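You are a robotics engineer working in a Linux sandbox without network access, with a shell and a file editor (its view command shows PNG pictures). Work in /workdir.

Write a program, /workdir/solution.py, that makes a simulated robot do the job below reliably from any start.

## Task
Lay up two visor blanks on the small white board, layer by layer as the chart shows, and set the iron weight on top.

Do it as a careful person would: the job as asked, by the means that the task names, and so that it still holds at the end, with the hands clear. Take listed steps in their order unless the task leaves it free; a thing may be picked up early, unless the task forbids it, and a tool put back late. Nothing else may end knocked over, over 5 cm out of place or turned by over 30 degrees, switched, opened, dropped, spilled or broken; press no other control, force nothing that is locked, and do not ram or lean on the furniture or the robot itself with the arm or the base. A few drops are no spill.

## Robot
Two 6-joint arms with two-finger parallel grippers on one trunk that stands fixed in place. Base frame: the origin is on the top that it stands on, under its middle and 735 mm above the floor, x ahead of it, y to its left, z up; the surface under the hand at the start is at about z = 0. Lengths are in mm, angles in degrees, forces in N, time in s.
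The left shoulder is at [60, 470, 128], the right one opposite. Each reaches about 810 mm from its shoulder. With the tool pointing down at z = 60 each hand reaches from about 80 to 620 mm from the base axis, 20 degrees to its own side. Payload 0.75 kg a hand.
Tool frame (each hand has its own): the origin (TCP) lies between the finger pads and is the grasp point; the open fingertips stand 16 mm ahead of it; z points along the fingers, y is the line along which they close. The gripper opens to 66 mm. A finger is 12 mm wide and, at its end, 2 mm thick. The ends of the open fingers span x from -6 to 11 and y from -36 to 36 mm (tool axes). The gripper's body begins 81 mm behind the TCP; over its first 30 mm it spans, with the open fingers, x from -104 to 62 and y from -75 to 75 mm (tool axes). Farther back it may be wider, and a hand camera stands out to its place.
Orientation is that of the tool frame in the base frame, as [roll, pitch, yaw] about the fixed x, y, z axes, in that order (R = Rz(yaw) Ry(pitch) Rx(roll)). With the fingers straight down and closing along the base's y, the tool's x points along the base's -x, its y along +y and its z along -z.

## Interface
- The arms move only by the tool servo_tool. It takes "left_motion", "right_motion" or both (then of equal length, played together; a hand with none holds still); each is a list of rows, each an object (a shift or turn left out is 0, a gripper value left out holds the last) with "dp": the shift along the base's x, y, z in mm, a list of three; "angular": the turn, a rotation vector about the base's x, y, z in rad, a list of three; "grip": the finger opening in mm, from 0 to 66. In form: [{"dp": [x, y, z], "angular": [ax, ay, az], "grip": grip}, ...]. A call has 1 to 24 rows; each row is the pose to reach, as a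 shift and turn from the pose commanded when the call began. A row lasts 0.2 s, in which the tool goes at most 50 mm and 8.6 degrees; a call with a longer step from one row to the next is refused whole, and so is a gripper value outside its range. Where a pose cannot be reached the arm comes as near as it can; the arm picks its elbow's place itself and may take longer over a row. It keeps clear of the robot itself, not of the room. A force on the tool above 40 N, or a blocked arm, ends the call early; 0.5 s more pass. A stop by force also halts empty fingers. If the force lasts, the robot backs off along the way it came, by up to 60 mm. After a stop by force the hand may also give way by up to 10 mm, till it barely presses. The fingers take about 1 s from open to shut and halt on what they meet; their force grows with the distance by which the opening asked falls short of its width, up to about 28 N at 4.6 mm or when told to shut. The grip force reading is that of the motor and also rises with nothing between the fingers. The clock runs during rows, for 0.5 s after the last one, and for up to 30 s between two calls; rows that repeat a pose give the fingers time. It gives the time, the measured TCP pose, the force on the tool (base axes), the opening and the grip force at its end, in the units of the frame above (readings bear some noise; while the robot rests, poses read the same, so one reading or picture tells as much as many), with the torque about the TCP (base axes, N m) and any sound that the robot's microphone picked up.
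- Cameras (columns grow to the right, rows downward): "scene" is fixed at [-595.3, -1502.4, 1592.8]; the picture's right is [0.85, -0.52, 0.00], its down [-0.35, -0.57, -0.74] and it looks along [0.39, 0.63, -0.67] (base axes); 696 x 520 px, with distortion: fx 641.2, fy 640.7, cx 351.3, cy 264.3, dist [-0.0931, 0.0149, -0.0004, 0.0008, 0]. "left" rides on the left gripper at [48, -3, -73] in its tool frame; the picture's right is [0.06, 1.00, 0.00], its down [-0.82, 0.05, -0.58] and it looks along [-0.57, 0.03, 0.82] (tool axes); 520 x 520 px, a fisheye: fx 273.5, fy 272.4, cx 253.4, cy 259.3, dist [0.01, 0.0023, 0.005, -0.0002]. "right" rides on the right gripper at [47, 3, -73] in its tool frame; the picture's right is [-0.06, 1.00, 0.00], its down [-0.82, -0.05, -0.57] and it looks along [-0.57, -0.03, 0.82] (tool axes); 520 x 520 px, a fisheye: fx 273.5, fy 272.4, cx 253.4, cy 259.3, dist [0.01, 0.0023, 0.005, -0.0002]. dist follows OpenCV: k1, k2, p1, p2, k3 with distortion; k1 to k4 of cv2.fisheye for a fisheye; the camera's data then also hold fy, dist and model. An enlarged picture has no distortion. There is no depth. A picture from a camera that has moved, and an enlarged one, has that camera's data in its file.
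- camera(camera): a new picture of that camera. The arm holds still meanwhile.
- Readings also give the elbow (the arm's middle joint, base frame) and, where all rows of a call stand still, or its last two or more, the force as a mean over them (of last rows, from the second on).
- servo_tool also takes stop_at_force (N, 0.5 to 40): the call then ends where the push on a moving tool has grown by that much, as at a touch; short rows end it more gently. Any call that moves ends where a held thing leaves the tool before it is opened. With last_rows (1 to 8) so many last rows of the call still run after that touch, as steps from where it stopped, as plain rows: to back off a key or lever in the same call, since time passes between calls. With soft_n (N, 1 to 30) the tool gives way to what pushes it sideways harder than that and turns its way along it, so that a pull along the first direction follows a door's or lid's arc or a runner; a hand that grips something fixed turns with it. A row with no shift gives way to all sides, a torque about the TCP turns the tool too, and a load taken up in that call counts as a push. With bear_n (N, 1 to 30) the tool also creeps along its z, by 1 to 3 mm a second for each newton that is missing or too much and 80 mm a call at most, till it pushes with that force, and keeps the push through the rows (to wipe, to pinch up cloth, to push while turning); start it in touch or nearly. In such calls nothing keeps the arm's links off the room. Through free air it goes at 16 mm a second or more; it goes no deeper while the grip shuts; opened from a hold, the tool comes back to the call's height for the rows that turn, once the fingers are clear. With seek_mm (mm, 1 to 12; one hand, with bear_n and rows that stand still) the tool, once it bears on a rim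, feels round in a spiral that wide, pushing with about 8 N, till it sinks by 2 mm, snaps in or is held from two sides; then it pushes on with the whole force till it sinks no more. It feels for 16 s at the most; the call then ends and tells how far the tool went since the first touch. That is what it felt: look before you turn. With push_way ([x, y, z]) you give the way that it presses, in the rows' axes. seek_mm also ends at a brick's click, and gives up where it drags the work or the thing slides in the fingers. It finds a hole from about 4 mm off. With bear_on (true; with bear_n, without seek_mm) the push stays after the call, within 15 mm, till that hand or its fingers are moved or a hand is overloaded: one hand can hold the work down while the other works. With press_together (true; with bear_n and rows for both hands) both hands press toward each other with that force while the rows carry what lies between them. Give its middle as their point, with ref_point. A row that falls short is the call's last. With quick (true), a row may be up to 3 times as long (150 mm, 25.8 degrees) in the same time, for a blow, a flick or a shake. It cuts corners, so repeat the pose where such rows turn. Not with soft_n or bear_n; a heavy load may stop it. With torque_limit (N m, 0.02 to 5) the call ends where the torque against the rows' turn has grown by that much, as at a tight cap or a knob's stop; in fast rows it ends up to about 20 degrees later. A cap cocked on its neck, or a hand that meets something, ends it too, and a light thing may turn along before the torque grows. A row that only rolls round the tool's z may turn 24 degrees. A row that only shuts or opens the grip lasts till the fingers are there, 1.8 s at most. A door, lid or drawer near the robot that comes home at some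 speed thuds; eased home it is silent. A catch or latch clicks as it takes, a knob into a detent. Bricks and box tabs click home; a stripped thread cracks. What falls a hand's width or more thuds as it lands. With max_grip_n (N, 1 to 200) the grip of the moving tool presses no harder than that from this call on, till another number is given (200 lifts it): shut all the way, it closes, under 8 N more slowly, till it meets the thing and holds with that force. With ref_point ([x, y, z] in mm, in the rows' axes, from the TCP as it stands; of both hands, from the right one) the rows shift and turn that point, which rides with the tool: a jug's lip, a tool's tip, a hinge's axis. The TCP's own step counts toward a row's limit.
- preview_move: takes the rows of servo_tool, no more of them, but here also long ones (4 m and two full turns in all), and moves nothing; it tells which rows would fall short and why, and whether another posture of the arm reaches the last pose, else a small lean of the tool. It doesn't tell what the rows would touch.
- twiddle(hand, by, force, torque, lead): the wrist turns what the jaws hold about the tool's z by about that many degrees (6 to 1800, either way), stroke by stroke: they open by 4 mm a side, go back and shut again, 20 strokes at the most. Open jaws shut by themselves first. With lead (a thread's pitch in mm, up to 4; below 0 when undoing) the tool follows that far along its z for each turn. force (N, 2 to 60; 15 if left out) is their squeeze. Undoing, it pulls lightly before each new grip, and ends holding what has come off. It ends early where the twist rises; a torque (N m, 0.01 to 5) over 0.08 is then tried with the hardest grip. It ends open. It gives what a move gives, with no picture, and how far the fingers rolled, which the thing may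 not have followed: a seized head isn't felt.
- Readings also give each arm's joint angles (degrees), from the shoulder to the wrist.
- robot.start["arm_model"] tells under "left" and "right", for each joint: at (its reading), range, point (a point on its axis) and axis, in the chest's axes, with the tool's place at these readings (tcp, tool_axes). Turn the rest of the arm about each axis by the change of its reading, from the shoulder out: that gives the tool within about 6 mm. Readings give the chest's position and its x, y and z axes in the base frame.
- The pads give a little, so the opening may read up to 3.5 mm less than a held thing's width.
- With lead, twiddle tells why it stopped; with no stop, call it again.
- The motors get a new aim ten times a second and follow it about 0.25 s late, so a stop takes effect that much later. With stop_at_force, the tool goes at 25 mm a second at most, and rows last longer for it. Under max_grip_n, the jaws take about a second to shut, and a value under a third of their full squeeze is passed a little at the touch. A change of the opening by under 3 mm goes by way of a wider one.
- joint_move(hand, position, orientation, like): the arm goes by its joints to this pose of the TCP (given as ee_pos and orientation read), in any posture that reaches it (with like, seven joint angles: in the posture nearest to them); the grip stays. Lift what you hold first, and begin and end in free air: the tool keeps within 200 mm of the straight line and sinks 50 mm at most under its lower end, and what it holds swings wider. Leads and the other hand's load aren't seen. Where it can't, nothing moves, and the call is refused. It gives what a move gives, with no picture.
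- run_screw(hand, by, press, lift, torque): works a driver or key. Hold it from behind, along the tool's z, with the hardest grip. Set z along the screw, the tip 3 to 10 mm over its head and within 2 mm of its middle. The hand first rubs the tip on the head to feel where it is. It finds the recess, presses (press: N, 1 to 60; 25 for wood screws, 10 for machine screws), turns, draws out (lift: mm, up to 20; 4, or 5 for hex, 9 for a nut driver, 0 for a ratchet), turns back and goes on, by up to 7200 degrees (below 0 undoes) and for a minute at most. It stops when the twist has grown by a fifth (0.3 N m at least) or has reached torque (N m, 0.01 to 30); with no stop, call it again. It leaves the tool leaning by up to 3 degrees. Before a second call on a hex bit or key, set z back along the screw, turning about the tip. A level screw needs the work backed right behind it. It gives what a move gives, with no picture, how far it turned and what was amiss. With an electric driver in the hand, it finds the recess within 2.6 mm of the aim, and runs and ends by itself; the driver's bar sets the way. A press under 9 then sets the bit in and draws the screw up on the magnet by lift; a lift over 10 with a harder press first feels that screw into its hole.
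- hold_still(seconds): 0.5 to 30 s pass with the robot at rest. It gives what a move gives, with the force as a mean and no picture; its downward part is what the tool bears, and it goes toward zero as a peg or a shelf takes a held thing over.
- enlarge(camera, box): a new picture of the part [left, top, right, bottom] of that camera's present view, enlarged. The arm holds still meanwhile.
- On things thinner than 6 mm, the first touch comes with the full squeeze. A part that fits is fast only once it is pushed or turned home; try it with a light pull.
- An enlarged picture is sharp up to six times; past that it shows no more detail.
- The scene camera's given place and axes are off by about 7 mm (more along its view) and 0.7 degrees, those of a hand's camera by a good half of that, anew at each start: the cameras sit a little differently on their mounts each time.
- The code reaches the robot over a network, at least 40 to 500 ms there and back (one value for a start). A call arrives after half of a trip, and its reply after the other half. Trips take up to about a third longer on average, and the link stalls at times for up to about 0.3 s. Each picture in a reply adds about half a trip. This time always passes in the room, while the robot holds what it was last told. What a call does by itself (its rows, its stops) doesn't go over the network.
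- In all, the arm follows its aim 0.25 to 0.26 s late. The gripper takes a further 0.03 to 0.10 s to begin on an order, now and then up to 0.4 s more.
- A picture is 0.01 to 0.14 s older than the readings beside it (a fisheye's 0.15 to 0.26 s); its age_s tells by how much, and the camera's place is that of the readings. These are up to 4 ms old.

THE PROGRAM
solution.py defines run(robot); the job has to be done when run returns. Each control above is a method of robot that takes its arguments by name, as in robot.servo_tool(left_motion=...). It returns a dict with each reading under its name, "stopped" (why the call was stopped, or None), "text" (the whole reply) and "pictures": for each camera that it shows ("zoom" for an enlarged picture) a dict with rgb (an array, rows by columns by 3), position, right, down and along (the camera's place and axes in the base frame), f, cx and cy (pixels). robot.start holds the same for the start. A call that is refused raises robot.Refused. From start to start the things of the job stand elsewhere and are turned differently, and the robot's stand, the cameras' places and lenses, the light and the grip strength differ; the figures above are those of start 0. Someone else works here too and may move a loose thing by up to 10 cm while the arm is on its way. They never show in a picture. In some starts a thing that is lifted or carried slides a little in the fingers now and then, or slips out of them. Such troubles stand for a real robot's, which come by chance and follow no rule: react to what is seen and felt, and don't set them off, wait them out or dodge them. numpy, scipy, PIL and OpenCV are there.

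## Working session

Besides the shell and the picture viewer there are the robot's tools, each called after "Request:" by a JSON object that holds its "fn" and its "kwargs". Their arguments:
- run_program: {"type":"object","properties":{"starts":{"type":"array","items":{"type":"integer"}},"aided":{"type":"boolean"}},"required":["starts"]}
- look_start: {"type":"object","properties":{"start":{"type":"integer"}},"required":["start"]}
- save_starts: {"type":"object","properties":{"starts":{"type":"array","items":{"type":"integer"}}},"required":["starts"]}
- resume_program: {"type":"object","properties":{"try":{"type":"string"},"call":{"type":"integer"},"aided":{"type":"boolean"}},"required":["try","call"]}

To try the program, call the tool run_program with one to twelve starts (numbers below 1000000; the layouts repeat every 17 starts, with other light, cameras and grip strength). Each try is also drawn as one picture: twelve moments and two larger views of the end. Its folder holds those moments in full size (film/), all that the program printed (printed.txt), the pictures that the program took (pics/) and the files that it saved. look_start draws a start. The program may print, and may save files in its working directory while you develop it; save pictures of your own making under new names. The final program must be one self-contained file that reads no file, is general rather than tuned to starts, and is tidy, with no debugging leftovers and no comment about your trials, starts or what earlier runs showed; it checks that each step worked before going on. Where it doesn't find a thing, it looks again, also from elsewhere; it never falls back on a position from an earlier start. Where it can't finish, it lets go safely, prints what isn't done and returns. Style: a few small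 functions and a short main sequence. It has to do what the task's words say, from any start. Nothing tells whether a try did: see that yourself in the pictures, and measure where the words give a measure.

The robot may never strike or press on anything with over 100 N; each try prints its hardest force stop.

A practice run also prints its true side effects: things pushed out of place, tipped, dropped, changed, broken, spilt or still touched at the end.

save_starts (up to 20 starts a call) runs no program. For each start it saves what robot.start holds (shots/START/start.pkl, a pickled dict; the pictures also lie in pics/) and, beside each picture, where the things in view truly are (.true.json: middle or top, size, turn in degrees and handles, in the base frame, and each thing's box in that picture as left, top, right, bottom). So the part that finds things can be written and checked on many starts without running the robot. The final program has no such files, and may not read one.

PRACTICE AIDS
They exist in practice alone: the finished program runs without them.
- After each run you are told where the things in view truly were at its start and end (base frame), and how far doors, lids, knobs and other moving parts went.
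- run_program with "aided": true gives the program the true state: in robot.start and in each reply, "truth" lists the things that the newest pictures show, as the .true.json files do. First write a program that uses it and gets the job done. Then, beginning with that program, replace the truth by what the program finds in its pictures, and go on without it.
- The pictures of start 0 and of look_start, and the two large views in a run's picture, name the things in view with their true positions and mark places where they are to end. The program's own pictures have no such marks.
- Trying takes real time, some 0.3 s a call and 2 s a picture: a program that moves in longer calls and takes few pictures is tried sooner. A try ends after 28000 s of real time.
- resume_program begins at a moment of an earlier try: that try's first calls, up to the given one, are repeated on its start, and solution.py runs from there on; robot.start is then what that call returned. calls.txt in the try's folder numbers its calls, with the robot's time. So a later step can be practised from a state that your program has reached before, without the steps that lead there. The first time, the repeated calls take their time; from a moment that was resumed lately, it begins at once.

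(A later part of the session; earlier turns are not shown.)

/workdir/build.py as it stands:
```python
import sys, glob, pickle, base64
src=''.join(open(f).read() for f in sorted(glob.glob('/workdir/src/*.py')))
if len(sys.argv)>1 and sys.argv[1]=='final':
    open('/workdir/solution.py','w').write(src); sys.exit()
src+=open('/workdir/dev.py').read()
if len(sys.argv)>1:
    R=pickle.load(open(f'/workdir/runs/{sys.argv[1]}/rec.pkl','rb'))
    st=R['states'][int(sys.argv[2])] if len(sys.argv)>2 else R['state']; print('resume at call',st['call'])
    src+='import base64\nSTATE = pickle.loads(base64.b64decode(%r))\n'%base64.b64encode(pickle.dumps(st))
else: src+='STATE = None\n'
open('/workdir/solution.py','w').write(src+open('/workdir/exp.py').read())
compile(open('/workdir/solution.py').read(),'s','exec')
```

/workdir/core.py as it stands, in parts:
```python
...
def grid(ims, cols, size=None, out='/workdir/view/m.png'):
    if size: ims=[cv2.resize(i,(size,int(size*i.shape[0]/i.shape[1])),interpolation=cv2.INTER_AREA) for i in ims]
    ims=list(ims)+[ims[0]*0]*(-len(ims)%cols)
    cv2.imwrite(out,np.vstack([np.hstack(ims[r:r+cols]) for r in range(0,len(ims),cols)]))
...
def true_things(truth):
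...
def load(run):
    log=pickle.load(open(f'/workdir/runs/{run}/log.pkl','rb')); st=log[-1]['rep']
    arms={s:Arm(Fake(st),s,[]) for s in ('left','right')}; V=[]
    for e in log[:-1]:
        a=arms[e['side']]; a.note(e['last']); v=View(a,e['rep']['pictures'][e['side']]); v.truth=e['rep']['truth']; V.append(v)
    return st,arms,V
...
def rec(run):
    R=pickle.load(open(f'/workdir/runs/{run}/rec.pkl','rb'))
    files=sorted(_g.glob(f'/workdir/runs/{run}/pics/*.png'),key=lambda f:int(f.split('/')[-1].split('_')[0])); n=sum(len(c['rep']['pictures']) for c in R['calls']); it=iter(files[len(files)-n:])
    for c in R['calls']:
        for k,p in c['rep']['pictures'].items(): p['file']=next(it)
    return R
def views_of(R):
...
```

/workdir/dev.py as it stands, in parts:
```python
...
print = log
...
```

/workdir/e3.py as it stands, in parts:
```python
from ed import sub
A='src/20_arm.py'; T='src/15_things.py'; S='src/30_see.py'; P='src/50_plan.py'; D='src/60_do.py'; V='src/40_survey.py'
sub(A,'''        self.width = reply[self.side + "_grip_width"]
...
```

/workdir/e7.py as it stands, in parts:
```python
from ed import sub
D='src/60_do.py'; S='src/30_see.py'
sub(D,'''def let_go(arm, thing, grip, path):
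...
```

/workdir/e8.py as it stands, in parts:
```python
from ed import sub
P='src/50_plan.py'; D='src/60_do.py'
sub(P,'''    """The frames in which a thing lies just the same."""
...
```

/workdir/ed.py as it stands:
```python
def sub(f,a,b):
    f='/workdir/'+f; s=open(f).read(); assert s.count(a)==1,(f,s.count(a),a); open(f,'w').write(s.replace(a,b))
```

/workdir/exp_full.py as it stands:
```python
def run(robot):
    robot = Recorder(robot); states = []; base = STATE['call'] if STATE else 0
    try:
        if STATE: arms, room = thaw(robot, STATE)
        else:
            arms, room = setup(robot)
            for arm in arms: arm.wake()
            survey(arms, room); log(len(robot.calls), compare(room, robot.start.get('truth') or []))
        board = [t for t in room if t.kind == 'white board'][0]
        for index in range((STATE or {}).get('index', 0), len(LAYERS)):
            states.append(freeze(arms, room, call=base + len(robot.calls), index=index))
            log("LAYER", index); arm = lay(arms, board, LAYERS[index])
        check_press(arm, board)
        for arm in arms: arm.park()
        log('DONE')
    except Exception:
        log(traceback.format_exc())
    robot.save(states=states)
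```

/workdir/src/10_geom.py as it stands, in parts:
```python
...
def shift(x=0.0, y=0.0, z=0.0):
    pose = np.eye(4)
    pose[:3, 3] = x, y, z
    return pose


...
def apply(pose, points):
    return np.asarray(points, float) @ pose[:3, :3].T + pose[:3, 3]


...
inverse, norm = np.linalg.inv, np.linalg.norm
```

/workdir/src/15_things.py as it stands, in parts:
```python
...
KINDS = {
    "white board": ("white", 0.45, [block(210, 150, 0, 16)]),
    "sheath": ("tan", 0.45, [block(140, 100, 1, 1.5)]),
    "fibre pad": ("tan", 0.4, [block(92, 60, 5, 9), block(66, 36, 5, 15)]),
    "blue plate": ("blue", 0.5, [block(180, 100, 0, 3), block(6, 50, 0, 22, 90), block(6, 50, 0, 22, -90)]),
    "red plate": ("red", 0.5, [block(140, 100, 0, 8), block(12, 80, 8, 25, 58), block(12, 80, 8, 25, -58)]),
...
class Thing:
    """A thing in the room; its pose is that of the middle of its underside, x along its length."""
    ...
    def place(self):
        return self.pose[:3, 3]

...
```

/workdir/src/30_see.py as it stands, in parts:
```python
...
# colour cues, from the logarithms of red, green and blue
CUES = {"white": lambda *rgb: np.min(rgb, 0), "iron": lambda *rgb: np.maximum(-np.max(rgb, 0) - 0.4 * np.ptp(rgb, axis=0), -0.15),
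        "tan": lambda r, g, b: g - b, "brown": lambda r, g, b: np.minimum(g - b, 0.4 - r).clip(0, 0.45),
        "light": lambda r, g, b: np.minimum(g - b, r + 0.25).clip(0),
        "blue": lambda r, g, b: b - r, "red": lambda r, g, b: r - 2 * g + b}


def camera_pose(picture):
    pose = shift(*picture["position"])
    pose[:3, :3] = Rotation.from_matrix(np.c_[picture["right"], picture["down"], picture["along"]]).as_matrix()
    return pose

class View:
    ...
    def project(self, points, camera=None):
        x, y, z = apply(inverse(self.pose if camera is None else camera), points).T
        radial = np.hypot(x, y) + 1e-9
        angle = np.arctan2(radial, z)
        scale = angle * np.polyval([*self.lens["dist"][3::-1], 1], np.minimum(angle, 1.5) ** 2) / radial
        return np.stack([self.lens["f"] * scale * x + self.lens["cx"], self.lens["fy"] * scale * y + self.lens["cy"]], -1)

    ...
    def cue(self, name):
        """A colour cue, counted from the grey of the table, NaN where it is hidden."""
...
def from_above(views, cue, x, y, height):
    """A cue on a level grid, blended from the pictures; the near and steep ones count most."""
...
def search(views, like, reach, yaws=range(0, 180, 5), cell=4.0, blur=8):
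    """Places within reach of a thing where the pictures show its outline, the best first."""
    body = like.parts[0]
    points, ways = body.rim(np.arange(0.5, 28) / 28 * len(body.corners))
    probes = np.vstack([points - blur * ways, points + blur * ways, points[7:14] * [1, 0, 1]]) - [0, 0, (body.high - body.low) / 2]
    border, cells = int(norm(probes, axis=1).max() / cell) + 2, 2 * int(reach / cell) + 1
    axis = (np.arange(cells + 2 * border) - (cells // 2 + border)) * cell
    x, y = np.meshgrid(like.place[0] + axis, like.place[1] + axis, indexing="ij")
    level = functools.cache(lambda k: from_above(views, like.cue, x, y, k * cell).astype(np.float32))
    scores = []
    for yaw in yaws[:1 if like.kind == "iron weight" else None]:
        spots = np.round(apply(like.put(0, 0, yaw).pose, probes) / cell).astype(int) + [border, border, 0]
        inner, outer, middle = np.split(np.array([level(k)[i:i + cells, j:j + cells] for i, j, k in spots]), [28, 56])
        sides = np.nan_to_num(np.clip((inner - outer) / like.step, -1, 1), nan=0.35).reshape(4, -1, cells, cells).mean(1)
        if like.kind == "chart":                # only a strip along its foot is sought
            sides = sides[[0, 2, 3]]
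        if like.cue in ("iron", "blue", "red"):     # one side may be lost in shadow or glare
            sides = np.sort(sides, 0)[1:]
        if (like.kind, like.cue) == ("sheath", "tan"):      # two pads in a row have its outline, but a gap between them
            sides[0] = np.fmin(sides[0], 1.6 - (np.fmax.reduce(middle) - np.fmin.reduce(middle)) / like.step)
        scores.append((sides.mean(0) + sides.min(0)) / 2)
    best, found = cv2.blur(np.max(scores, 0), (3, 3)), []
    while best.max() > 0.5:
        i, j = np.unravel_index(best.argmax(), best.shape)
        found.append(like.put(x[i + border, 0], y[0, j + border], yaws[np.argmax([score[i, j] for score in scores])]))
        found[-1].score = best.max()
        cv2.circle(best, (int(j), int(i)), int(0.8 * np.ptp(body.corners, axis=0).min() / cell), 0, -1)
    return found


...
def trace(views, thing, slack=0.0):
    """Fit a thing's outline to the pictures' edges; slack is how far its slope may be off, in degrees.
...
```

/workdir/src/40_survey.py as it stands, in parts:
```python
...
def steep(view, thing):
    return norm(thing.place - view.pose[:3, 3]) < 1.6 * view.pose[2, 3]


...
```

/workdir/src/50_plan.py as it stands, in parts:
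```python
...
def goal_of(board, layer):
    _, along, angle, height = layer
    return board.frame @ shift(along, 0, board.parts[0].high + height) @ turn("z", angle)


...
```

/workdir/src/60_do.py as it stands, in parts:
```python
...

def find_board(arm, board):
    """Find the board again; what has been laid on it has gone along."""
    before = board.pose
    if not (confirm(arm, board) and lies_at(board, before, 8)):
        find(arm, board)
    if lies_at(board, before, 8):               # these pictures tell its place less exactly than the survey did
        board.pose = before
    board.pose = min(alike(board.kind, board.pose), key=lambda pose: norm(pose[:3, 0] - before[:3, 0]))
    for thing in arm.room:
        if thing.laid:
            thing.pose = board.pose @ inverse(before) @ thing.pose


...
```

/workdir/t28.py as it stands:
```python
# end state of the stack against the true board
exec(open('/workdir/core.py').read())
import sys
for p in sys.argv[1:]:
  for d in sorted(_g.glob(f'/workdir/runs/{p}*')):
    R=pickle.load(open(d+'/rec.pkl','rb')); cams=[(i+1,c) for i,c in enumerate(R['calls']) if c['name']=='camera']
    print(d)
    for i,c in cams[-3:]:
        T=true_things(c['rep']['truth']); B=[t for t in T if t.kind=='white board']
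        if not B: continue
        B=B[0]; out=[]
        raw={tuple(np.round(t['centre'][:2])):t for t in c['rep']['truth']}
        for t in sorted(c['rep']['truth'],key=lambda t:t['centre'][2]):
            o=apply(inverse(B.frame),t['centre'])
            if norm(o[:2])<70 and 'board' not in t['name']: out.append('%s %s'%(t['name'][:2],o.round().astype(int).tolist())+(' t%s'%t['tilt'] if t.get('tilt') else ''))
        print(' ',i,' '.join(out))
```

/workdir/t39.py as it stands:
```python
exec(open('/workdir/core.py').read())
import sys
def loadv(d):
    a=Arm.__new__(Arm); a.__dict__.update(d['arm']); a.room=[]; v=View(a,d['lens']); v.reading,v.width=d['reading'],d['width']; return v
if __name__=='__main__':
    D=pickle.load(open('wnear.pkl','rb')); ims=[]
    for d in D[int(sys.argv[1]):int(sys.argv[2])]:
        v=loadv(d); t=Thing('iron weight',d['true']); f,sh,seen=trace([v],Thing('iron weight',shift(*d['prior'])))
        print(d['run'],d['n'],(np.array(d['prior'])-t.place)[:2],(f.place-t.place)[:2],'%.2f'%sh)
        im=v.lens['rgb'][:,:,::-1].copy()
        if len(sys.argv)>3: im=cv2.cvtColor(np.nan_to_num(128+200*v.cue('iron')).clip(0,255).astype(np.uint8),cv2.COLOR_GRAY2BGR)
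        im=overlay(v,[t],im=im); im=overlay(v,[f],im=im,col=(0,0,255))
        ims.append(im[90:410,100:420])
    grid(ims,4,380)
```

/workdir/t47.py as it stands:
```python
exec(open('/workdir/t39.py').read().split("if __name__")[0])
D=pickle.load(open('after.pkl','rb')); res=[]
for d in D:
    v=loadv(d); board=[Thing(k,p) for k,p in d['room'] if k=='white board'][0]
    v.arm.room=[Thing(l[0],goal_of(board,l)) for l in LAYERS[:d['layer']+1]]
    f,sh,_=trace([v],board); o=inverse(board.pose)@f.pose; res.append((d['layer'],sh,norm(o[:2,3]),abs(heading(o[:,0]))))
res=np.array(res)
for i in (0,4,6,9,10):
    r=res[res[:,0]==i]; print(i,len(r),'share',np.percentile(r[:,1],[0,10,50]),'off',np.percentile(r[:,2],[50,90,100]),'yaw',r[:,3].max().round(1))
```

```bash
cd /workdir; cat > t50.py <<'E'
exec(open('/workdir/t39.py').read().split("if __name__")[0])
KINDS['stack']=('laden',0.45,KINDS['white board'][2])
CUES['laden']=lambda *rgb: np.maximum(np.min(rgb,0),np.ptp(rgb,axis=0)-0.15)
for f in sorted(_g.glob('runs/037*/bv.pkl')):
  for d in pickle.load(open(f,'rb')):
    views=[loadv(v) for v in d['views']]; room=[Thing(k,p) for k,p,l in d['room']]
    for v in views: v.arm.room=room
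    board=[t for t in room if t.kind=='white board'][0]; out=[]
    for kind in ('white board','stack'):
        r=search(views,Thing(kind,shift(*board.place+d['off'])),170)
        r=sorted(r[:5],key=lambda t:norm(t.place-board.place))
        if r:
            st=[v for v in views if steep(v,r[0])]
            ft,sh,_=trace(st,Thing(board.kind,r[0].pose))
            out.append('%s n%d %.2f off %.0f -> share %.2f off %.1f (%d views)'%(kind[:5],len(r),r[0].score,norm(r[0].place-board.place),sh,norm(ft.place-board.place),len(st)))
        else: out.append(kind[:5]+' none')
    print(f[9:16],d['layer'],views[0].arm.side if views else '-',len(views),' | '.join(out))
E
python3 t50.py
```

```text
start38 0 left 3 white n1 0.91 off 1 -> share 0.92 off 1.2 (3 views) | stack n1 0.76 off 1 -> share 0.92 off 1.2 (3 views)
start38 0 right 2 white n1 0.66 off 7 -> share 0.68 off 1.7 (2 views) | stack n1 0.67 off 2 -> share 0.68 off 1.7 (2 views)
start38 2 left 3 white n1 0.90 off 1 -> share 0.91 off 0.9 (3 views) | stack n1 0.75 off 1 -> share 0.91 off 0.9 (3 views)
start38 2 right 2 white n1 0.70 off 5 -> share 0.61 off 2.8 (2 views) | stack n1 0.67 off 2 -> share 0.61 off 2.8 (2 views)
start38 4 left 3 white none | stack none
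start38 4 right 2 white none | stack n1 0.62 off 12 -> share 0.38 off 5.7 (2 views)
start38 7 left 3 white none | stack n1 0.58 off 4 -> share 0.63 off 2.0 (3 views)
start38 7 right 2 white none | stack none
start38 8 left 3 white none | stack n1 0.52 off 18 -> share 0.74 off 1.3 (3 views)
start38 8 right 3 white none | stack n1 0.56 off 31 -> share 0.94 off 2.8 (2 views)
start38 9 left 3 white none | stack none
start38 9 right 2 white none | stack n1 0.64 off 40 -> share 0.32 off 40.0 (1 views)
start38 10 left 3 white none | stack n1 0.50 off 3 -> share 0.61 off 1.7 (3 views)
start38 10 right 2 white none | stack none
start43 0 left 3 white n1 0.84 off 4 -> share 1.00 off 0.6 (3 views) | stack none
start43 0 right 3 white n1 0.74 off 3 -> share 1.00 off 0.2 (3 views) | stack n1 0.74 off 3 -> share 1.00 off 0.2 (3 views)
start43 2 left 3 white n1 0.81 off 4 -> share 1.00 off 1.3 (3 views) | stack none
start43 2 right 3 white n1 0.72 off 2 -> share 1.00 off 0.6 (3 views) | stack n1 0.70 off 2 -> share 1.00 off 0.6 (3 views)
start43 4 left 3 white n1 0.60 off 3 -> share 0.91 off 0.7 (3 views) | stack none
start43 4 right 3 white none | stack none
start43 7 left 3 white none | stack n1 0.54 off 8 -> share 0.96 off 0.8 (3 views)
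start43 7 right 3 white none | stack n1 0.65 off 1 -> share 0.90 off 0.1 (3 views)
start43 8 left 3 white none | stack n1 0.52 off 7 -> share 0.97 off 0.7 (2 views)
start43 8 right 3 white none | stack n1 0.72 off 2 -> share 0.93 off 0.7 (3 views)
start43 9 left 3 white none | stack none
start43 9 right 3 white none | stack n1 0.69 off 5 -> share 0.98 off 0.8 (2 views)
start43 10 left 3 white none | stack none
start43 10 right 3 white none | stack n1 0.67 off 1 -> share 0.99 off 0.5 (3 views)
```

```bash
cd /workdir; cat > t51.py <<'E'
exec(open('/workdir/t39.py').read().split("if __name__")[0])
ims=[]
for f,ks in (('runs/037_start38/bv.pkl',(4,10)),('runs/037_start43/bv.pkl',(4,12))):
  D=pickle.load(open(f,'rb'))
  for k in ks:
    d=D[k]; views=[loadv(v) for v in d['views']]; room=[Thing(k,p) for k,p,l in d['room']]
    board=[t for t in room if t.kind=='white board'][0]
    ax=np.arange(-160,160,1.0); x,y=np.meshgrid(board.place[0]+ax,board.place[1]+ax,indexing='ij')
    im=from_above(views,'white',x,y,8)
    ims.append(cv2.cvtColor(np.nan_to_num(128+200*im).clip(0,255).astype(np.uint8),cv2.COLOR_GRAY2BGR))
    for v in views: ims.append(cv2.resize(v.lens['rgb'][:,:,::-1],(320,320)))
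grid(ims,4)
E
python3 t51.py
```

```text
(no output)
```

View /workdir/view/m.png

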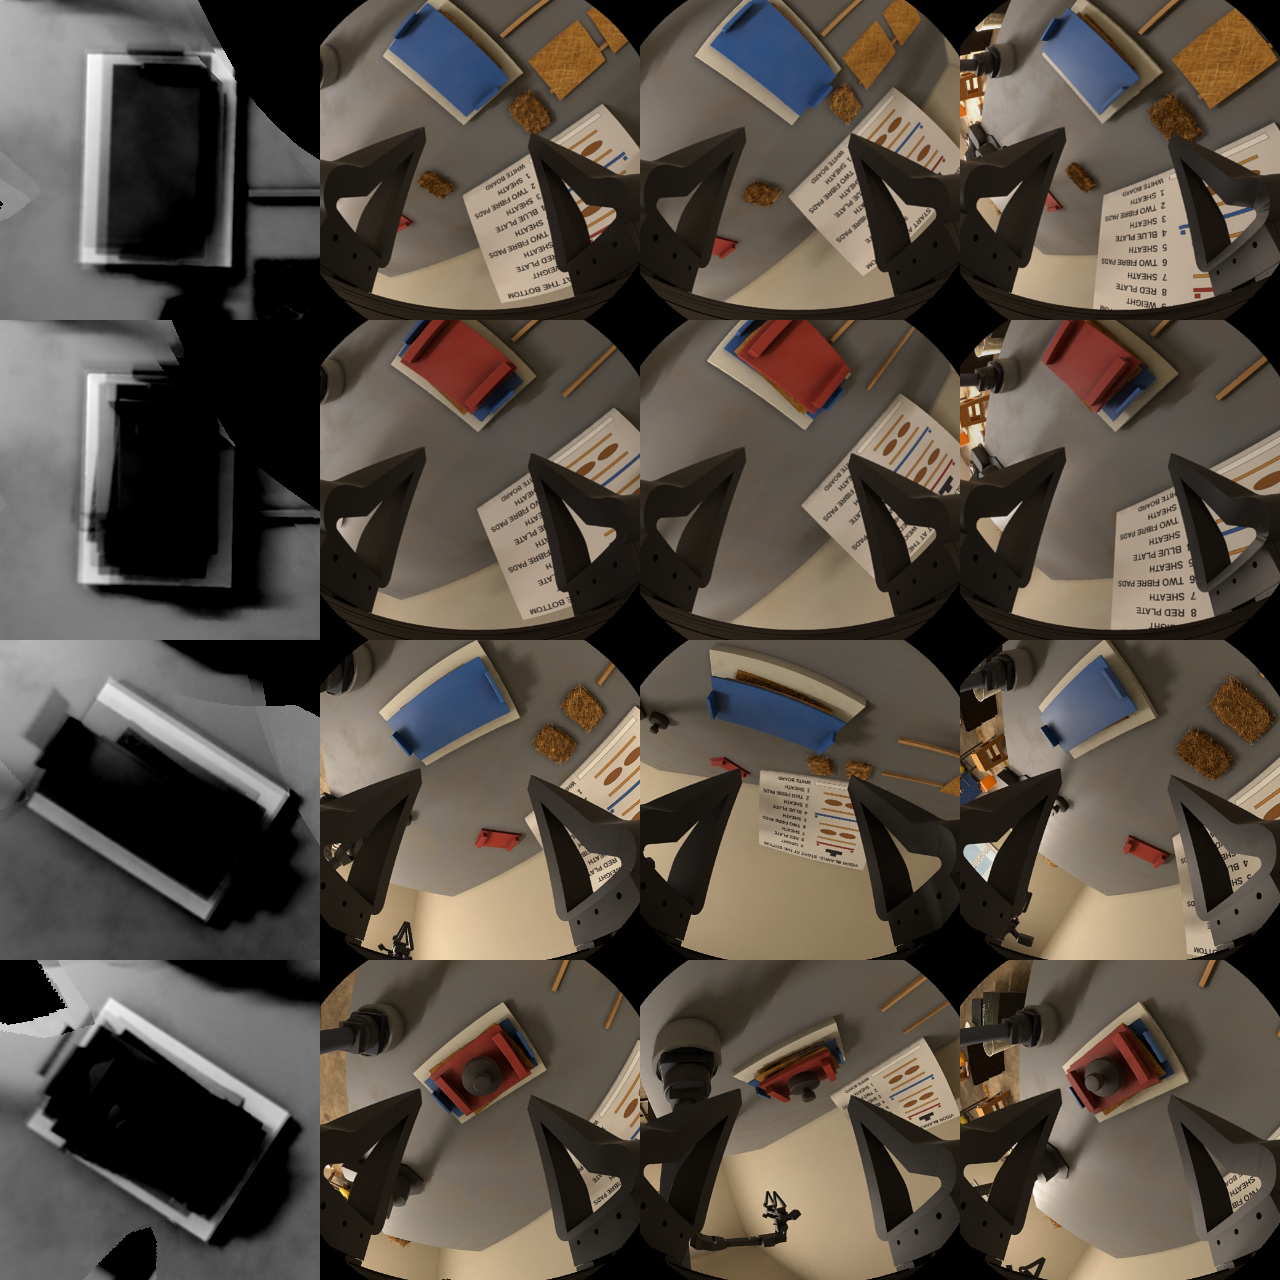

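```bash
cd /workdir; cat > t50.py <<'E'
exec(open('/workdir/t39.py').read().split("if __name__")[0])
for lim in (0.4,0.6):
    KINDS['s%.1f'%lim]=('b%.1f'%lim,0.45,KINDS['white board'][2])
    CUES['b%.1f'%lim]=(lambda lim:lambda *rgb: np.where(np.ptp(rgb,axis=0)<lim,np.min(rgb,0),np.nan))(lim)
for f in sorted(_g.glob('runs/037*/bv.pkl')):
  for d in pickle.load(open(f,'rb')):
    views=[loadv(v) for v in d['views']]; room=[Thing(k,p) for k,p,l in d['room']]
    for v in views: v.arm.room=room
    board=[t for t in room if t.kind=='white board'][0]; out=[]
    for kind in ('s0.4','s0.6'):
        r=search(views,Thing(kind,shift(*board.place+d['off'])),170)
        r=sorted(r[:5],key=lambda t:norm(t.place-board.place))
        if r:
            st=[v for v in views if steep(v,r[0])]
            ft,sh,_=trace(st,Thing(board.kind,r[0].pose))
            out.append('%s n%d %.2f off %.0f -> share %.2f off %.1f (%d views)'%(kind[:5],len(r),r[0].score,norm(r[0].place-board.place),sh,norm(ft.place-board.place),len(st)))
        else: out.append(kind[:5]+' none')
    print(f[9:16],d['layer'],views[0].arm.side if views else '-',len(views),' | '.join(out))
E
python3 t50.py
```

```text
start38 0 left 3 s0.4 n1 0.90 off 1 -> share 0.92 off 1.2 (3 views) | s0.6 n1 0.91 off 1 -> share 0.92 off 1.2 (3 views)
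start38 0 right 2 s0.4 n1 0.67 off 3 -> share 0.68 off 1.7 (2 views) | s0.6 n1 0.68 off 7 -> share 0.68 off 1.7 (2 views)
start38 2 left 3 s0.4 n1 0.90 off 1 -> share 0.91 off 0.9 (3 views) | s0.6 n1 0.90 off 1 -> share 0.91 off 0.9 (3 views)
start38 2 right 2 s0.4 n1 0.72 off 2 -> share 0.61 off 2.8 (2 views) | s0.6 n1 0.70 off 2 -> share 0.61 off 2.8 (2 views)
start38 4 left 3 s0.4 n1 0.72 off 4 -> share 0.73 off 1.7 (3 views) | s0.6 n1 0.70 off 4 -> share 0.73 off 1.7 (3 views)
start38 4 right 2 s0.4 n1 0.51 off 4 -> share 0.39 off 6.1 (2 views) | s0.6 n1 0.51 off 4 -> share 0.35 off 5.7 (2 views)
start38 7 left 3 s0.4 n1 0.84 off 3 -> share 0.64 off 2.0 (3 views) | s0.6 n1 0.82 off 3 -> share 0.64 off 2.0 (3 views)
start38 7 right 2 s0.4 none | s0.6 none
start38 8 left 3 s0.4 n1 0.65 off 2 -> share 0.75 off 1.3 (3 views) | s0.6 n1 0.61 off 2 -> share 0.75 off 1.3 (3 views)
start38 8 right 3 s0.4 n1 0.56 off 4 -> share 0.94 off 2.7 (2 views) | s0.6 n1 0.52 off 2 -> share 0.94 off 2.7 (2 views)
start38 9 left 3 s0.4 n1 0.65 off 3 -> share 0.79 off 2.7 (3 views) | s0.6 n1 0.58 off 4 -> share 0.79 off 2.7 (3 views)
start38 9 right 2 s0.4 n1 0.50 off 1 -> share 1.00 off 3.3 (1 views) | s0.6 none
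start38 10 left 3 s0.4 n1 0.61 off 3 -> share 0.61 off 1.7 (3 views) | s0.6 n1 0.51 off 3 -> share 0.61 off 1.7 (3 views)
start38 10 right 2 s0.4 none | s0.6 none
start43 0 left 3 s0.4 n1 0.82 off 4 -> share 1.00 off 0.6 (3 views) | s0.6 n1 0.84 off 4 -> share 1.00 off 0.6 (3 views)
start43 0 right 3 s0.4 n1 0.74 off 3 -> share 1.00 off 0.2 (3 views) | s0.6 n1 0.74 off 3 -> share 1.00 off 0.2 (3 views)
start43 2 left 3 s0.4 n1 0.79 off 4 -> share 1.00 off 1.3 (3 views) | s0.6 n1 0.81 off 4 -> share 1.00 off 1.3 (3 views)
start43 2 right 3 s0.4 n1 0.76 off 2 -> share 1.00 off 0.6 (3 views) | s0.6 n1 0.74 off 2 -> share 1.00 off 0.6 (3 views)
start43 4 left 3 s0.4 n1 0.56 off 2 -> share 0.91 off 0.7 (3 views) | s0.6 none
start43 4 right 3 s0.4 n1 0.57 off 1 -> share 0.91 off 0.8 (3 views) | s0.6 n1 0.57 off 1 -> share 0.91 off 0.8 (3 views)
start43 7 left 3 s0.4 n1 0.61 off 3 -> share 0.96 off 0.8 (3 views) | s0.6 none
start43 7 right 3 s0.4 n1 0.62 off 1 -> share 0.90 off 0.1 (3 views) | s0.6 n1 0.56 off 1 -> share 0.90 off 0.1 (3 views)
start43 8 left 3 s0.4 n1 0.58 off 2 -> share 0.97 off 0.7 (2 views) | s0.6 n1 0.54 off 2 -> share 0.97 off 0.7 (2 views)
start43 8 right 3 s0.4 n1 0.57 off 2 -> share 0.93 off 0.7 (3 views) | s0.6 none
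start43 9 left 3 s0.4 n1 0.60 off 4 -> share 0.92 off 0.7 (3 views) | s0.6 n1 0.52 off 6 -> share 0.92 off 0.7 (3 views)
start43 9 right 3 s0.4 n1 0.57 off 1 -> share 0.98 off 0.8 (2 views) | s0.6 none
start43 10 left 3 s0.4 n1 0.54 off 3 -> share 1.00 off 0.3 (2 views) | s0.6 none
start43 10 right 3 s0.4 none | s0.6 none
```

```bash
cd /workdir; cat > e9.py <<'E'
from ed import sub
sub('src/15_things.py','"white board": ("white", 0.45,','"white board": ("bare", 0.45,')
sub('src/30_see.py','''CUES = {"white": lambda *rgb: np.min(rgb, 0), "iron": lambda *rgb: np.maximum(-np.max(rgb, 0) - 0.4 * np.ptp(rgb, axis=0), -0.15),
        "tan": lambda r, g, b: g - b, "brown": lambda r, g, b: np.minimum(g - b, 0.4 - r).clip(0, 0.45),
        "light": lambda r, g, b: np.minimum(g - b, r + 0.25).clip(0),
        "blue": lambda r, g, b: b - r, "red": lambda r, g, b: r - 2 * g + b}''','''CUES = {
    "white": lambda *rgb: np.min(rgb, 0),
    "bare": lambda *rgb: np.where(np.ptp(rgb, axis=0) < 0.45, np.min(rgb, 0), np.nan),     # white, unless a coloured thing hides it
    "iron": lambda *rgb: np.maximum(-np.max(rgb, 0) - 0.4 * np.ptp(rgb, axis=0), -0.15),
    "tan": lambda r, g, b: g - b,
    "brown": lambda r, g, b: np.minimum(g - b, 0.4 - r).clip(0, 0.45),
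    "light": lambda r, g, b: np.minimum(g - b, r + 0.25).clip(0),
    "blue": lambda r, g, b: b - r,
    "red": lambda r, g, b: r - 2 * g + b,
}''')
sub('src/30_see.py','''if like.cue in ("iron", "blue", "red"):     # one side may be lost in shadow or glare''','''if like.cue in ("iron", "blue", "red", "bare"):     # one side may be lost in shadow or glare, or behind the stack''')
sub('src/60_do.py','''        find_board(arm, board)
        goal = goal_of(board, layer)
        if not (went''','''        if norm((thing.place - board.place)[:2]) < 100:
            find_board(arm, board)
        goal = goal_of(board, layer)
        if not (went''')
E
cp -r src src_bak_037; python3 e9.py; sed -i "s/for kind in ('s0.4','s0.6')/for kind in ('white board',)/" t50.py; python3 t50.py; python3 t47.py; cat t34.py
```

```text
start38 0 left 3 white n1 0.95 off 4 -> share 0.92 off 1.2 (3 views)
start38 0 right 2 white n1 0.91 off 3 -> share 0.66 off 1.7 (2 views)
start38 2 left 3 white n1 0.98 off 1 -> share 0.91 off 0.9 (3 views)
start38 2 right 2 white n1 0.88 off 2 -> share 0.61 off 2.9 (2 views)
start38 4 left 3 white n1 0.89 off 3 -> share 0.75 off 1.7 (3 views)
start38 4 right 2 white n1 0.66 off 5 -> share 0.62 off 3.8 (2 views)
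start38 7 left 3 white n1 0.91 off 3 -> share 0.65 off 1.9 (3 views)
start38 7 right 2 white n1 0.63 off 1 -> share 0.60 off 0.7 (2 views)
start38 8 left 3 white n1 0.78 off 2 -> share 0.77 off 1.3 (3 views)
start38 8 right 3 white n1 0.76 off 4 -> share 1.00 off 2.7 (2 views)
start38 9 left 3 white n1 0.79 off 4 -> share 0.95 off 2.7 (3 views)
start38 9 right 2 white n1 0.63 off 5 -> share 1.00 off 3.4 (1 views)
start38 10 left 3 white n1 0.78 off 3 -> share 0.61 off 1.7 (3 views)
start38 10 right 2 white n1 0.59 off 4 -> share 0.63 off 2.5 (2 views)
start43 0 left 3 white n1 0.90 off 4 -> share 1.00 off 0.6 (3 views)
start43 0 right 3 white n1 0.89 off 2 -> share 1.00 off 0.2 (3 views)
start43 2 left 3 white n1 0.92 off 1 -> share 1.00 off 1.3 (3 views)
start43 2 right 3 white n1 0.92 off 2 -> share 1.00 off 0.6 (3 views)
start43 4 left 3 white n1 0.83 off 2 -> share 0.98 off 0.8 (3 views)
start43 4 right 3 white n1 0.75 off 1 -> share 0.99 off 0.8 (3 views)
start43 7 left 3 white n1 0.81 off 3 -> share 0.97 off 0.8 (3 views)
start43 7 right 3 white n1 0.81 off 1 -> share 0.96 off 0.1 (3 views)
start43 8 left 3 white n1 0.74 off 2 -> share 0.98 off 0.8 (2 views)
start43 8 right 3 white n1 0.67 off 2 -> share 0.94 off 0.7 (3 views)
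start43 9 left 3 white n1 0.80 off 3 -> share 0.94 off 0.7 (3 views)
start43 9 right 3 white n1 0.77 off 6 -> share 0.98 off 0.8 (2 views)
start43 10 left 3 white n1 0.75 off 3 -> share 1.00 off 0.3 (2 views)
start43 10 right 3 white n1 0.76 off 4 -> share 0.99 off 0.5 (3 views)
0 17 share [1. 1. 1.] off [0.9  1.69 3.32] yaw 0.4
4 17 share [0.94 0.97 1.  ] off [1.06 1.95 2.29] yaw 1.0
6 17 share [0.85 0.95 1.  ] off [0.65 2.21 3.86] yaw 0.6
9 17 share [0.89 0.94 0.99] off [0.79 2.01 2.34] yaw 1.2
10 16 share [0.94 0.98 1.  ] off [0.84 1.62 1.75] yaw 0.5
# replay the survey on a run's pictures, with its inner figures
exec(open('/workdir/core.py').read())
import sys
for run in sys.argv[1:]:
    R=rec(run); arms,room,V=views_of(R); T=R['start']['truth']
    side=[v.arm.side[0] for v in V]; groups=[]
    for v in V:
        if not groups or groups[-1][-1].arm is not v.arm or len(groups)==2 and len(groups[-1])>=len(SIGHTS): groups.append([])
        groups[-1].append(v)
    first=groups[0]+groups[1]; close=groups[2]+groups[3][:len(close_sights(arms[0],[t for t in true_things(T) if t.kind in CRISP]))]
    print(run,[len(g) for g in groups[:4]])
    fingers=[fit_mount(a,[v for v in first if v.arm is a]) for a in arms]
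    seen=gather(first); print(' stage 1 %.2f'%adjust(arms,seen,fingers),[(t.kind[:2],len(s)) for t,s in seen.items()],*[a.offset.round(1) for a in arms])
    things=likeliest(first,NEEDED); print(' ',len(things),compare(things,T))
    room+=things; crisp=[t for t in things if t.kind in CRISP]; views=first+close
    seen={t:sightings(views,t) for t in crisp}; print(' stage 2 %.2f'%adjust(arms,seen,fingers),[(t.kind[:2],len(s)) for t,s in seen.items()],*[a.offset.round(1) for a in arms])
    others=likeliest(views,[k for k in NEEDED if k not in CRISP]); print(' ',compare(crisp+others,T))
```

```bash
cd /workdir; cat > t52.py <<'E'
exec(open('/workdir/core.py').read())
CUES['ptp']=lambda *rgb: np.ptp(rgb,axis=0)
for d in sorted(_g.glob('runs/03[0257]*')+_g.glob('runs/02[6-9]*')):
    run=d.split('/')[-1]
    try: R=rec(run); arms,room,V=views_of(R)
    except Exception as e: print(run,'x',e); continue
    if not R['start'].get('truth') or len(V)<18: continue
    B=[t for t in true_things(R['start']['truth']) if t.kind=='white board']
    if not B: continue
    B=B[0]; out=[]
    for v in V[:18]:
        if not steep(v,B): continue
        px=v.project(apply(B.pose,[(x,y,16) for x in (-50,0,50) for y in (-30,30)]))
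        val=map_coordinates(v.cue('ptp'),px.T[::-1],order=1,cval=np.nan)
        if np.isfinite(val).sum()>3: out.append(np.nanmedian(val))
    print(run,len(out),np.round([np.median(out),np.max(out)],2) if out else '')
E
python3 t52.py 2>&1 | awk '{printf "%s; ", $0}'; (python3 t34.py 035_start30 035_start33 035_start34 035_start36 035_start37 035_start38 > /tmp/a.txt 2>&1 &  python3 t34.py 035_start40 035_start41 035_start42 035_start43 032_start16 032_start14 > /tmp/b.txt 2>&1; wait); echo; cat /tmp/a.txt /tmp/b.txt | grep -E 'stage|^0' | cut -c1-120
```

```text
026_start13 11 [0.1  0.17]; 026_start4 7 [0.13 0.14]; 026_start7 10 [0.1  0.14]; 026_start8 10 [0.14 0.17]; 027_start3 x 'left'; 028_start17 10 [0.16 0.19]; 028_start19 8 [0.14 0.18]; 028_start21 6 [0.09 0.12]; 028_start22 9 [0.1  0.12]; 028_start23 10 [0.11 0.13]; 028_start9 10 [0.14 0.18]; 029_start19 x 'right'; 030_start1 10 [0.11 0.13]; 030_start10 9 [0.09 0.15]; 030_start21 7 [0.11 0.13]; 030_start22 10 [0.1  0.14]; 030_start23 11 [0.11 0.15]; 030_start3 9 [0.12 0.16]; 032_start1 10 [0.11 0.14]; 032_start11 10 [0.12 0.15]; 032_start12 10 [0.1  0.12]; 032_start14 10 [0.13 0.16]; 032_start15 10 [0.12 0.18]; 032_start16 8 [0.15 0.2 ]; 032_start21 7 [0.11 0.13]; 032_start22 10 [0.1  0.14]; 035_start30 10 [0.12 0.17]; 035_start33 8 [0.17 0.19]; 035_start34 10 [0.17 0.19]; 035_start36 8 [0.13 0.14]; 035_start37 10 [0.11 0.15]; 035_start38 7 [0.08 0.11]; 035_start40 11 [0.1  0.15]; 035_start41 9 [0.15 0.18]; 035_start42 10 [0.12 0.16]; 035_start43 10 [0.12 0.15]; 037_start38 7 [0.08 0.12]; 037_start43 10 [0.12 0.15]; 
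035_start30 [9, 9, 5, 10]
 stage 1 0.95 [('sh', 6), ('sh', 6), ('sh', 4), ('sh', 5), ('wh', 10), ('bl', 6), ('re', 2)] [ 0.5  0.4 -0.7 -1.4  1.1 -
 stage 2 0.94 [('wh', 19), ('sh', 14), ('sh', 16), ('sh', 8), ('sh', 8), ('bl', 13), ('re', 6)] [ 0.3  0.  -0.2 -1.2  0.
035_start33 [9, 9, 5, 10]
 stage 1 0.98 [('wh', 10), ('sh', 4), ('sh', 5), ('sh', 4), ('sh', 3), ('bl', 6), ('re', 4)] [ 0.5 -0.5  1.  -0.2 -0.5  
 stage 2 0.97 [('wh', 19), ('sh', 8), ('sh', 10), ('sh', 8), ('sh', 8), ('bl', 11), ('re', 6)] [ 0.6  0.1  0.2 -0.2 -0.1
035_start34 [9, 9, 5, 10]
 stage 1 0.95 [('sh', 5), ('sh', 4), ('sh', 4), ('sh', 4), ('wh', 10), ('bl', 6), ('re', 5)] [ 1.4  0.5 -0.9 -3.4  0.7 -
 stage 2 0.96 [('wh', 20), ('sh', 16), ('sh', 15), ('sh', 9), ('sh', 7), ('bl', 7), ('re', 7)] [ 1.3  0.  -0.2 -3.3  0.3
035_start36 [9, 9, 5, 10]
 stage 1 0.98 [('wh', 10), ('sh', 4), ('sh', 5), ('sh', 4), ('sh', 2), ('bl', 6), ('re', 5)] [ 0.1  0.2 -0.4  0.3  0.7 -
 stage 2 0.98 [('wh', 19), ('sh', 10), ('sh', 8), ('sh', 9), ('sh', 8), ('bl', 12), ('re', 6)] [ 0.1 -0.2  0.3  0.2  0.1
035_start37 [9, 9, 5, 9]
 stage 1 0.98 [('wh', 12), ('sh', 6), ('sh', 6), ('sh', 4), ('sh', 3), ('bl', 6), ('re', 4)] [ 0.3  0.3 -0.4  0.5 -0.1  
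 stage 2 0.98 [('wh', 15), ('sh', 16), ('sh', 8), ('sh', 14), ('sh', 8), ('bl', 10), ('re', 6)] [ 0.1  0.2 -0.2  0.6 -0.
035_start38 [9, 9, 4, 9]
 stage 1 0.95 [('wh', 9), ('sh', 4), ('sh', 5), ('sh', 2), ('sh', 2), ('bl', 9), ('re', 5)] [-0.2  0.   0.1  0.2  0.3  2
 stage 2 0.92 [('wh', 16), ('sh', 9), ('sh', 7), ('sh', 4), ('sh', 11), ('bl', 16), ('re', 6)] [-0.4 -0.3  0.5  0.4  0.2
035_start40 [9, 9, 5, 10]
 stage 1 0.95 [('wh', 10), ('sh', 5), ('sh', 5), ('sh', 4), ('sh', 3), ('bl', 5), ('re', 5)] [ 0.2  0.1  0.3 -0.8  1.3 -
 stage 2 0.95 [('wh', 18), ('sh', 14), ('sh', 9), ('sh', 7), ('sh', 8), ('bl', 13), ('re', 6)] [ 0.3  0.1  0.3 -0.9  1.2
035_start41 [9, 9, 5, 10]
 stage 1 0.97 [('wh', 11), ('wh', 1), ('sh', 6), ('sh', 6), ('sh', 4), ('sh', 3), ('bl', 6), ('re', 3)] [-0.5 -0.1  0.1 
 stage 2 0.96 [('wh', 21), ('sh', 13), ('sh', 9), ('sh', 8), ('sh', 7), ('bl', 11), ('re', 5)] [-0.5  0.1 -0.1 -0.   1.1
035_start42 [9, 9, 5, 10]
 stage 1 0.97 [('wh', 9), ('sh', 4), ('sh', 4), ('sh', 2), ('sh', 2), ('bl', 7), ('re', 4)] [ 0.5 -0.   0.4 -0.9 -1.   1
 stage 2 0.96 [('wh', 18), ('sh', 11), ('sh', 10), ('sh', 6), ('sh', 6), ('bl', 16), ('re', 7)] [ 0.5 -0.2  0.5 -0.8 -1.
035_start43 [9, 9, 5, 9]
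 stage 1 0.98 [('sh', 4), ('sh', 6), ('sh', 4), ('sh', 3), ('wh', 11), ('bl', 5), ('re', 3)] [ 0.3 -0.2  0.2 -1.7  0.1  
 stage 2 0.98 [('wh', 17), ('sh', 12), ('sh', 8), ('sh', 8), ('sh', 7), ('bl', 10), ('re', 6)] [ 0.2 -0.2  0.2 -1.6  0. 
032_start16 [9, 9, 5, 10]
 stage 1 0.98 [('wh', 10), ('sh', 4), ('sh', 5), ('sh', 4), ('sh', 3), ('bl', 5), ('re', 5)] [ 0.5 -0.2  0.5  0.  -0.2  
 stage 2 0.96 [('wh', 19), ('sh', 8), ('sh', 8), ('sh', 9), ('sh', 10), ('bl', 10), ('re', 6)] [ 0.6 -0.   0.3 -0.1 -0.2
032_start14 [9, 9, 5, 10]
 stage 1 0.95 [('wh', 11), ('wh', 1), ('sh', 4), ('sh', 6), ('sh', 4), ('sh', 3), ('bl', 6), ('re', 4)] [ 0.3  0.7  0.  
 stage 2 0.94 [('wh', 18), ('sh', 9), ('sh', 9), ('sh', 12), ('sh', 8), ('bl', 14), ('re', 5)] [ 0.3  0.9 -0.3 -2.7  2.4
```

```bash
cd /workdir; python3 - <<'E'
import re
for f in ('/tmp/a.txt','/tmp/b.txt'):
    L=open(f).read().split('\n')
    for i in range(0,len(L)-4,5):
        items=re.findall(r'(\w+)\s?\w? ?\[\s*(\S+)\s+(\S+)\s+(\S+)\s*\] (\S+)',L[i+4])
        print(L[i].split()[0],len(items),' '.join('%s %.0f'%(k[:2],(float(x)**2+float(y)**2)**.5) for k,x,y,z,a in items))
E
cat > exp_off.py <<'E'
OFF = 9
_put_on, _n = put_on, []
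def put_on(arm, thing, grip, board, layer):
    _n.append(1)
    if len(_n) == 1: board = Thing(board.kind, board.pose @ shift(y=OFF))
    g = globals(); old = g['still_there']; g['still_there'] = lambda *a: True
    _put_on(arm, thing, grip, board, layer); g['still_there'] = old
E
cat exp_full.py exp_off.py | sed 's/^OFF = 9/OFF = 11/' > exp.py; python3 build.py 037_start43 10
```

```text
035_start30 13 wh 3 sh 5 sh 3 sh 4 sh 3 bl 4 pl 6 fi 4 fi 7 fi 3 fi 5 ir 3 ch 6
035_start33 13 wh 5 sh 1 sh 2 sh 2 sh 3 bl 7 pl 8 fi 4 fi 8 fi 5 fi 5 ir 8 ch 1
035_start34 13 wh 5 sh 3 sh 2 sh 2 sh 1 bl 5 pl 5 fi 5 fi 4 fi 4 fi 4 ir 7 ch 5
035_start36 13 wh 2 sh 1 sh 1 sh 1 sh 2 bl 2 pl 1 fi 4 fi 6 fi 2 fi 3 ir 5 ch 2
035_start37 13 wh 0 sh 2 sh 3 sh 2 sh 3 bl 1 pl 2 fi 2 fi 1 fi 0 fi 3 ir 5 ch 3
035_start38 13 wh 2 sh 4 sh 5 sh 4 sh 2 bl 3 pl 4 fi 5 fi 2 fi 4 fi 3 ir 4 ch 5
035_start40 13 wh 7 sh 7 sh 6 sh 7 sh 5 bl 4 pl 3 fi 8 fi 6 fi 8 fi 5 ir 4 ch 3
035_start41 13 wh 2 sh 3 sh 4 sh 3 sh 5 bl 4 pl 8 fi 6 fi 5 fi 4 fi 7 ir 1 ch 10
035_start42 13 wh 1 sh 2 sh 2 sh 3 sh 2 bl 2 pl 2 fi 0 fi 2 fi 3 fi 1 ir 3 ch 5
035_start43 13 wh 3 sh 3 sh 4 sh 2 sh 3 bl 4 pl 6 fi 6 fi 5 fi 5 fi 5 ir 4 ch 8
032_start16 13 wh 5 sh 3 sh 1 sh 2 sh 1 bl 8 pl 8 fi 4 fi 8 fi 9 fi 5 ir 10 ch 8
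032_start14 13 wh 7 sh 10 sh 11 sh 7 sh 9 bl 5 pl 8 fi 9 fi 10 fi 11 fi 11 ir 3 ch 11
resume at call 439
```

Request:
{"fn": "resume_program", "kwargs": {"try": "037_start43", "call": 439, "aided": true}}

```text
start 43: the program ran to its end; ended at 1103 s after 51 calls; force stops 0; side effects: none; picture: runs/038_start43/film.png
truly, at the start (base frame, mm): sheath piece middle [255.0, 245.0, 7.0], its own corners [[305.0, 176.0, 12.0], [305.0, 315.0, 12.0], [207.0, 316.0, 1.0], [206.0, 174.0, 1.0]], 100% lying open; sheath piece middle [255.0, 415.0, 7.0], its own corners [[305.0, 345.0, 12.0], [304.0, 485.0, 12.0], [205.0, 485.0, 1.0], [204.0, 344.0, 1.0]], 100% lying open; sheath piece middle [395.0, 245.0, 7.0], its own corners [[445.0, 174.0, 12.0], [443.0, 315.0, 12.0], [346.0, 315.0, 1.0], [346.0, 175.0, 1.0]], 100% lying open; sheath piece middle [395.0, 415.0, 7.0], its own corners [[445.0, 345.0, 12.0], [444.0, 485.0, 12.0], [344.0, 486.0, 1.0], [344.0, 345.0, 1.0]], 100% lying open; fibre pad middle [430.0, 110.0, 7.0]; fibre pad middle [430.0, 15.0, 7.0]; fibre pad middle [430.0, -80.0, 7.0]; fibre pad middle [405.0, -176.0, 7.0]; blue parting plate middle [172.0, -261.0, 11.0], turned -8.0 degrees; red press plate middle [515.0, -349.0, 13.0], turned -167.0 degrees; iron weight middle [192.0, -381.0, 23.0], turned -162.0 degrees; small white board middle [211.0, -22.0, 8.0], turned 57.0 degrees; layer chart middle [623.0, -3.0, 133.0], turned -91.0 degrees
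truly, at the end (base frame, mm): sheath piece middle [210.0, -22.0, 26.0], its own corners [[217.0, -107.0, 28.0], [289.0, 12.0, 27.0], [206.0, 64.0, 24.0], [131.0, -57.0, 26.0]], 100% lying open; sheath piece middle [207.0, -23.0, 32.0], its own corners [[209.0, 63.0, 30.0], [125.0, -49.0, 32.0], [205.0, -109.0, 35.0], [291.0, 3.0, 33.0]], 100% lying open; sheath piece middle [213.0, -23.0, 17.0], its own corners [[210.0, -110.0, 17.0], [294.0, 2.0, 17.0], [217.0, 62.0, 17.0], [133.0, -48.0, 17.0]], 100% lying open; sheath piece middle [214.0, -11.0, 43.0], its own corners [[196.0, 70.0, 31.0], [141.0, -56.0, 43.0], [233.0, -96.0, 50.0], [287.0, 34.0, 51.0]], 100% lying open; fibre pad middle [229.0, 6.0, 37.0]; fibre pad middle [193.0, -50.0, 38.0]; fibre pad middle [229.0, 5.0, 21.0]; fibre pad middle [192.0, -49.0, 22.0]; blue parting plate middle [212.0, -23.0, 38.0], turned 57.0 degrees; red press plate middle [141.0, 25.0, 35.0], turned 57.0 degrees; iron weight middle [213.0, -19.0, 66.0], turned -47.0 degrees; small white board middle [211.0, -22.0, 8.0], turned 57.0 degrees; layer chart middle [623.0, -3.0, 133.0], turned -91.0 degrees
```

```bash
cd /workdir; cat runs/038*/dev.txt; python3 t28.py 038
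```

```text
LAYER 10
TAKE iron weight right [ 195. -380.    0.] [ 1.7  0.  25. ] 0 180 10
   fit 4 iron weight 0.87 moved [1. 1.] 0.0 err iron w [4. 2. 0.] -18.0
   down 5 tip [ 194.1 -378.9   24.9] w 56.1 [0.7, 1.0, 5.4] 0.1 
   shut 7 tip [ 194.5 -380.2   25.1] w 21.6 [3.9, 0.7, 0.4] 28.6 
   up 8 tip [ 193.4 -380.2  103.8] w 21.6 [0.8, 1.2, -12.2] 29.1 
   set 14 tip [202.1 -15.2  79.2] w 21.6 [3.1, 9.5, 2.6] 29.6 
   balance 16 2.9 w 38.5 [201.8 -15.1  79.2] [([198.0, -13.0, 74.0], 7)]
   fit 20 white board 1.00 moved [-1.  -0.2] 0.0 err white  [ 0.7  1.4 -0. ] 0.1
   fit 22 iron weight 0.30 moved [-11.  -34.5] -0.0 err iron w [ 73.8 -33.7  51. ] 11.1
   fit 28 iron weight 0.76 moved [   2.  -115.4] 122.9 err iron w [-1.2 -0.7  0. ] -46.0
   SEEN [ -2.  126.4 -51. ] -57.1 TRUE off goal [ -0.8 125.8 -51. ] yaw -11.1 tilt 0.0
TAKE iron weight right [104.8  47.3   0. ] [ 1.7  0.  25. ] 0 180 10
   fit 33 iron weight 0.71 moved [1. 3.] 0.0 err iron w [-0.2  2.3  0. ] -46.0
   down 34 tip [103.7  51.4  25.2] w 55.7 [0.1, 2.9, 4.2] 0.0 
   shut 36 tip [102.6  50.8  24.7] w 22.0 [-0.3, -8.0, -0.2] 29.0 
   up 37 tip [105.4  48.7  89.8] w 21.8 [-0.5, 0.6, -11.7] 29.2 
   set 41 tip [211.3 -20.4  78.9] w 21.8 [1.3, 3.5, 2.7] 29.1 
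   balance 43 -0.2 w 37.8 [210.2 -21.   78.5] [([212.0, -19.0, 66.0], 4)]
   fit 47 white board 1.00 moved [-0.4 -0. ] -0.1 err white  [ 0.9  2.  -0. ] 0.0
   fit 49 iron weight 0.58 moved [-0.3 -1.4] -0.0 err iron w [-1.9  0.4 10. ] -75.9
   SEEN [0.3 1.4 0. ] 0.0 TRUE off goal [  1.   -0.4 -10. ] yaw 75.9 tilt 0.0
Traceback (most recent call last):
  File "solution.py", line 1329, in run
    check_press(arm, board)
    ~~~~~~~~~~~^^^^^^^^^^^^
  File "solution.py", line 1189, in check_press
    raise Trouble("the red plate has slid out of its place")
<run_path>.Trouble: the red plate has slid out of its place

/workdir/runs/038_start43
  47 sh [0, -2, 17] fi [32, 0, 21] fi [-33, 1, 22] sh [-1, 1, 26] sh [-3, 3, 32] fi [33, 0, 37] fi [-33, 0, 38] bl [0, -1, 38] t2 sh [11, 3, 43] ir [4, 0, 66] t3
  49 sh [0, -2, 17] fi [32, 0, 21] fi [-33, 1, 22] sh [-1, 1, 26] sh [-3, 3, 32] fi [33, 0, 37] fi [-33, 0, 38] bl [0, -1, 38] t2 sh [11, 3, 43] ir [4, 0, 66] t3
  51 sh [0, -2, 17] fi [32, 0, 21] fi [-33, 1, 22] sh [-1, 1, 26] sh [-3, 3, 32] fi [33, 0, 37] fi [-33, 0, 38] bl [0, -1, 38] t2 sh [11, 3, 43] ir [4, 0, 66] t3
```

```bash
cd /workdir; ls runs/038_start43/pics | head -30; grep -n "def rec" -A25 core.py | head -60
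```

```text
490_right.json
490_right.png
494_right.json
494_right.png
501_right.json
501_right.png
506_right.json
506_right.png
510_right.json
510_right.png
512_right.json
512_right.png
514_right.json
514_right.png
516_right.json
516_right.png
519_right.json
519_right.png
524_right.json
524_right.png
531_right.json
531_right.png
534_right.json
534_right.png
538_right.json
538_right.png
540_right.json
540_right.png
542_right.json
542_right.png
49:def rec(run):
50-    R=pickle.load(open(f'/workdir/runs/{run}/rec.pkl','rb'))
51-    files=sorted(_g.glob(f'/workdir/runs/{run}/pics/*.png'),key=lambda f:int(f.split('/')[-1].split('_')[0])); n=sum(len(c['rep']['pictures']) for c in R['calls']); it=iter(files[len(files)-n:])
52-    for c in R['calls']:
53-        for k,p in c['rep']['pictures'].items(): p['file']=next(it)
54-    return R
55-def views_of(R):
56-    arms,room=setup(Fake(R['start'])); V=[]
57-    for i,c in enumerate(R['calls']):
58-        if c['name']=='camera' and c['kw']['camera']!='scene':
59-            a=arms[c['kw']['camera']=='right']; p=c['rep']['pictures'][a.side]; p['rgb']=cv2.imread(p['file'])[:,:,::-1]
60-            v=View(a,p); v.call=i+1; v.truth=c['rep'].get('truth'); V.append(v)
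61-        elif 'left_joint angles' in c['rep']:
62-            for a in arms: a.note(c['rep'])
63-    return arms,room,V
```

```bash
cd /workdir; cat > t53.py <<'E'
exec(open('/workdir/core.py').read())
ims=[]
for run,calls in (('037_start38',(528,)),('037_start43',(454,)),('038_start43',(16,43))):
    R=rec(run)
    for c in calls:
        k=[i for i,x in enumerate(R['calls']) if x['name']=='camera' and i+1<=c][-2:]
        for i in k:
            p=list(R['calls'][i]['rep']['pictures'].values())[0]; ims.append(cv2.imread(p['file'])[130:430,110:410])
grid(ims[0::2]+ims[1::2],4,330)
E
python3 t53.py
```

```text
(no output)
```

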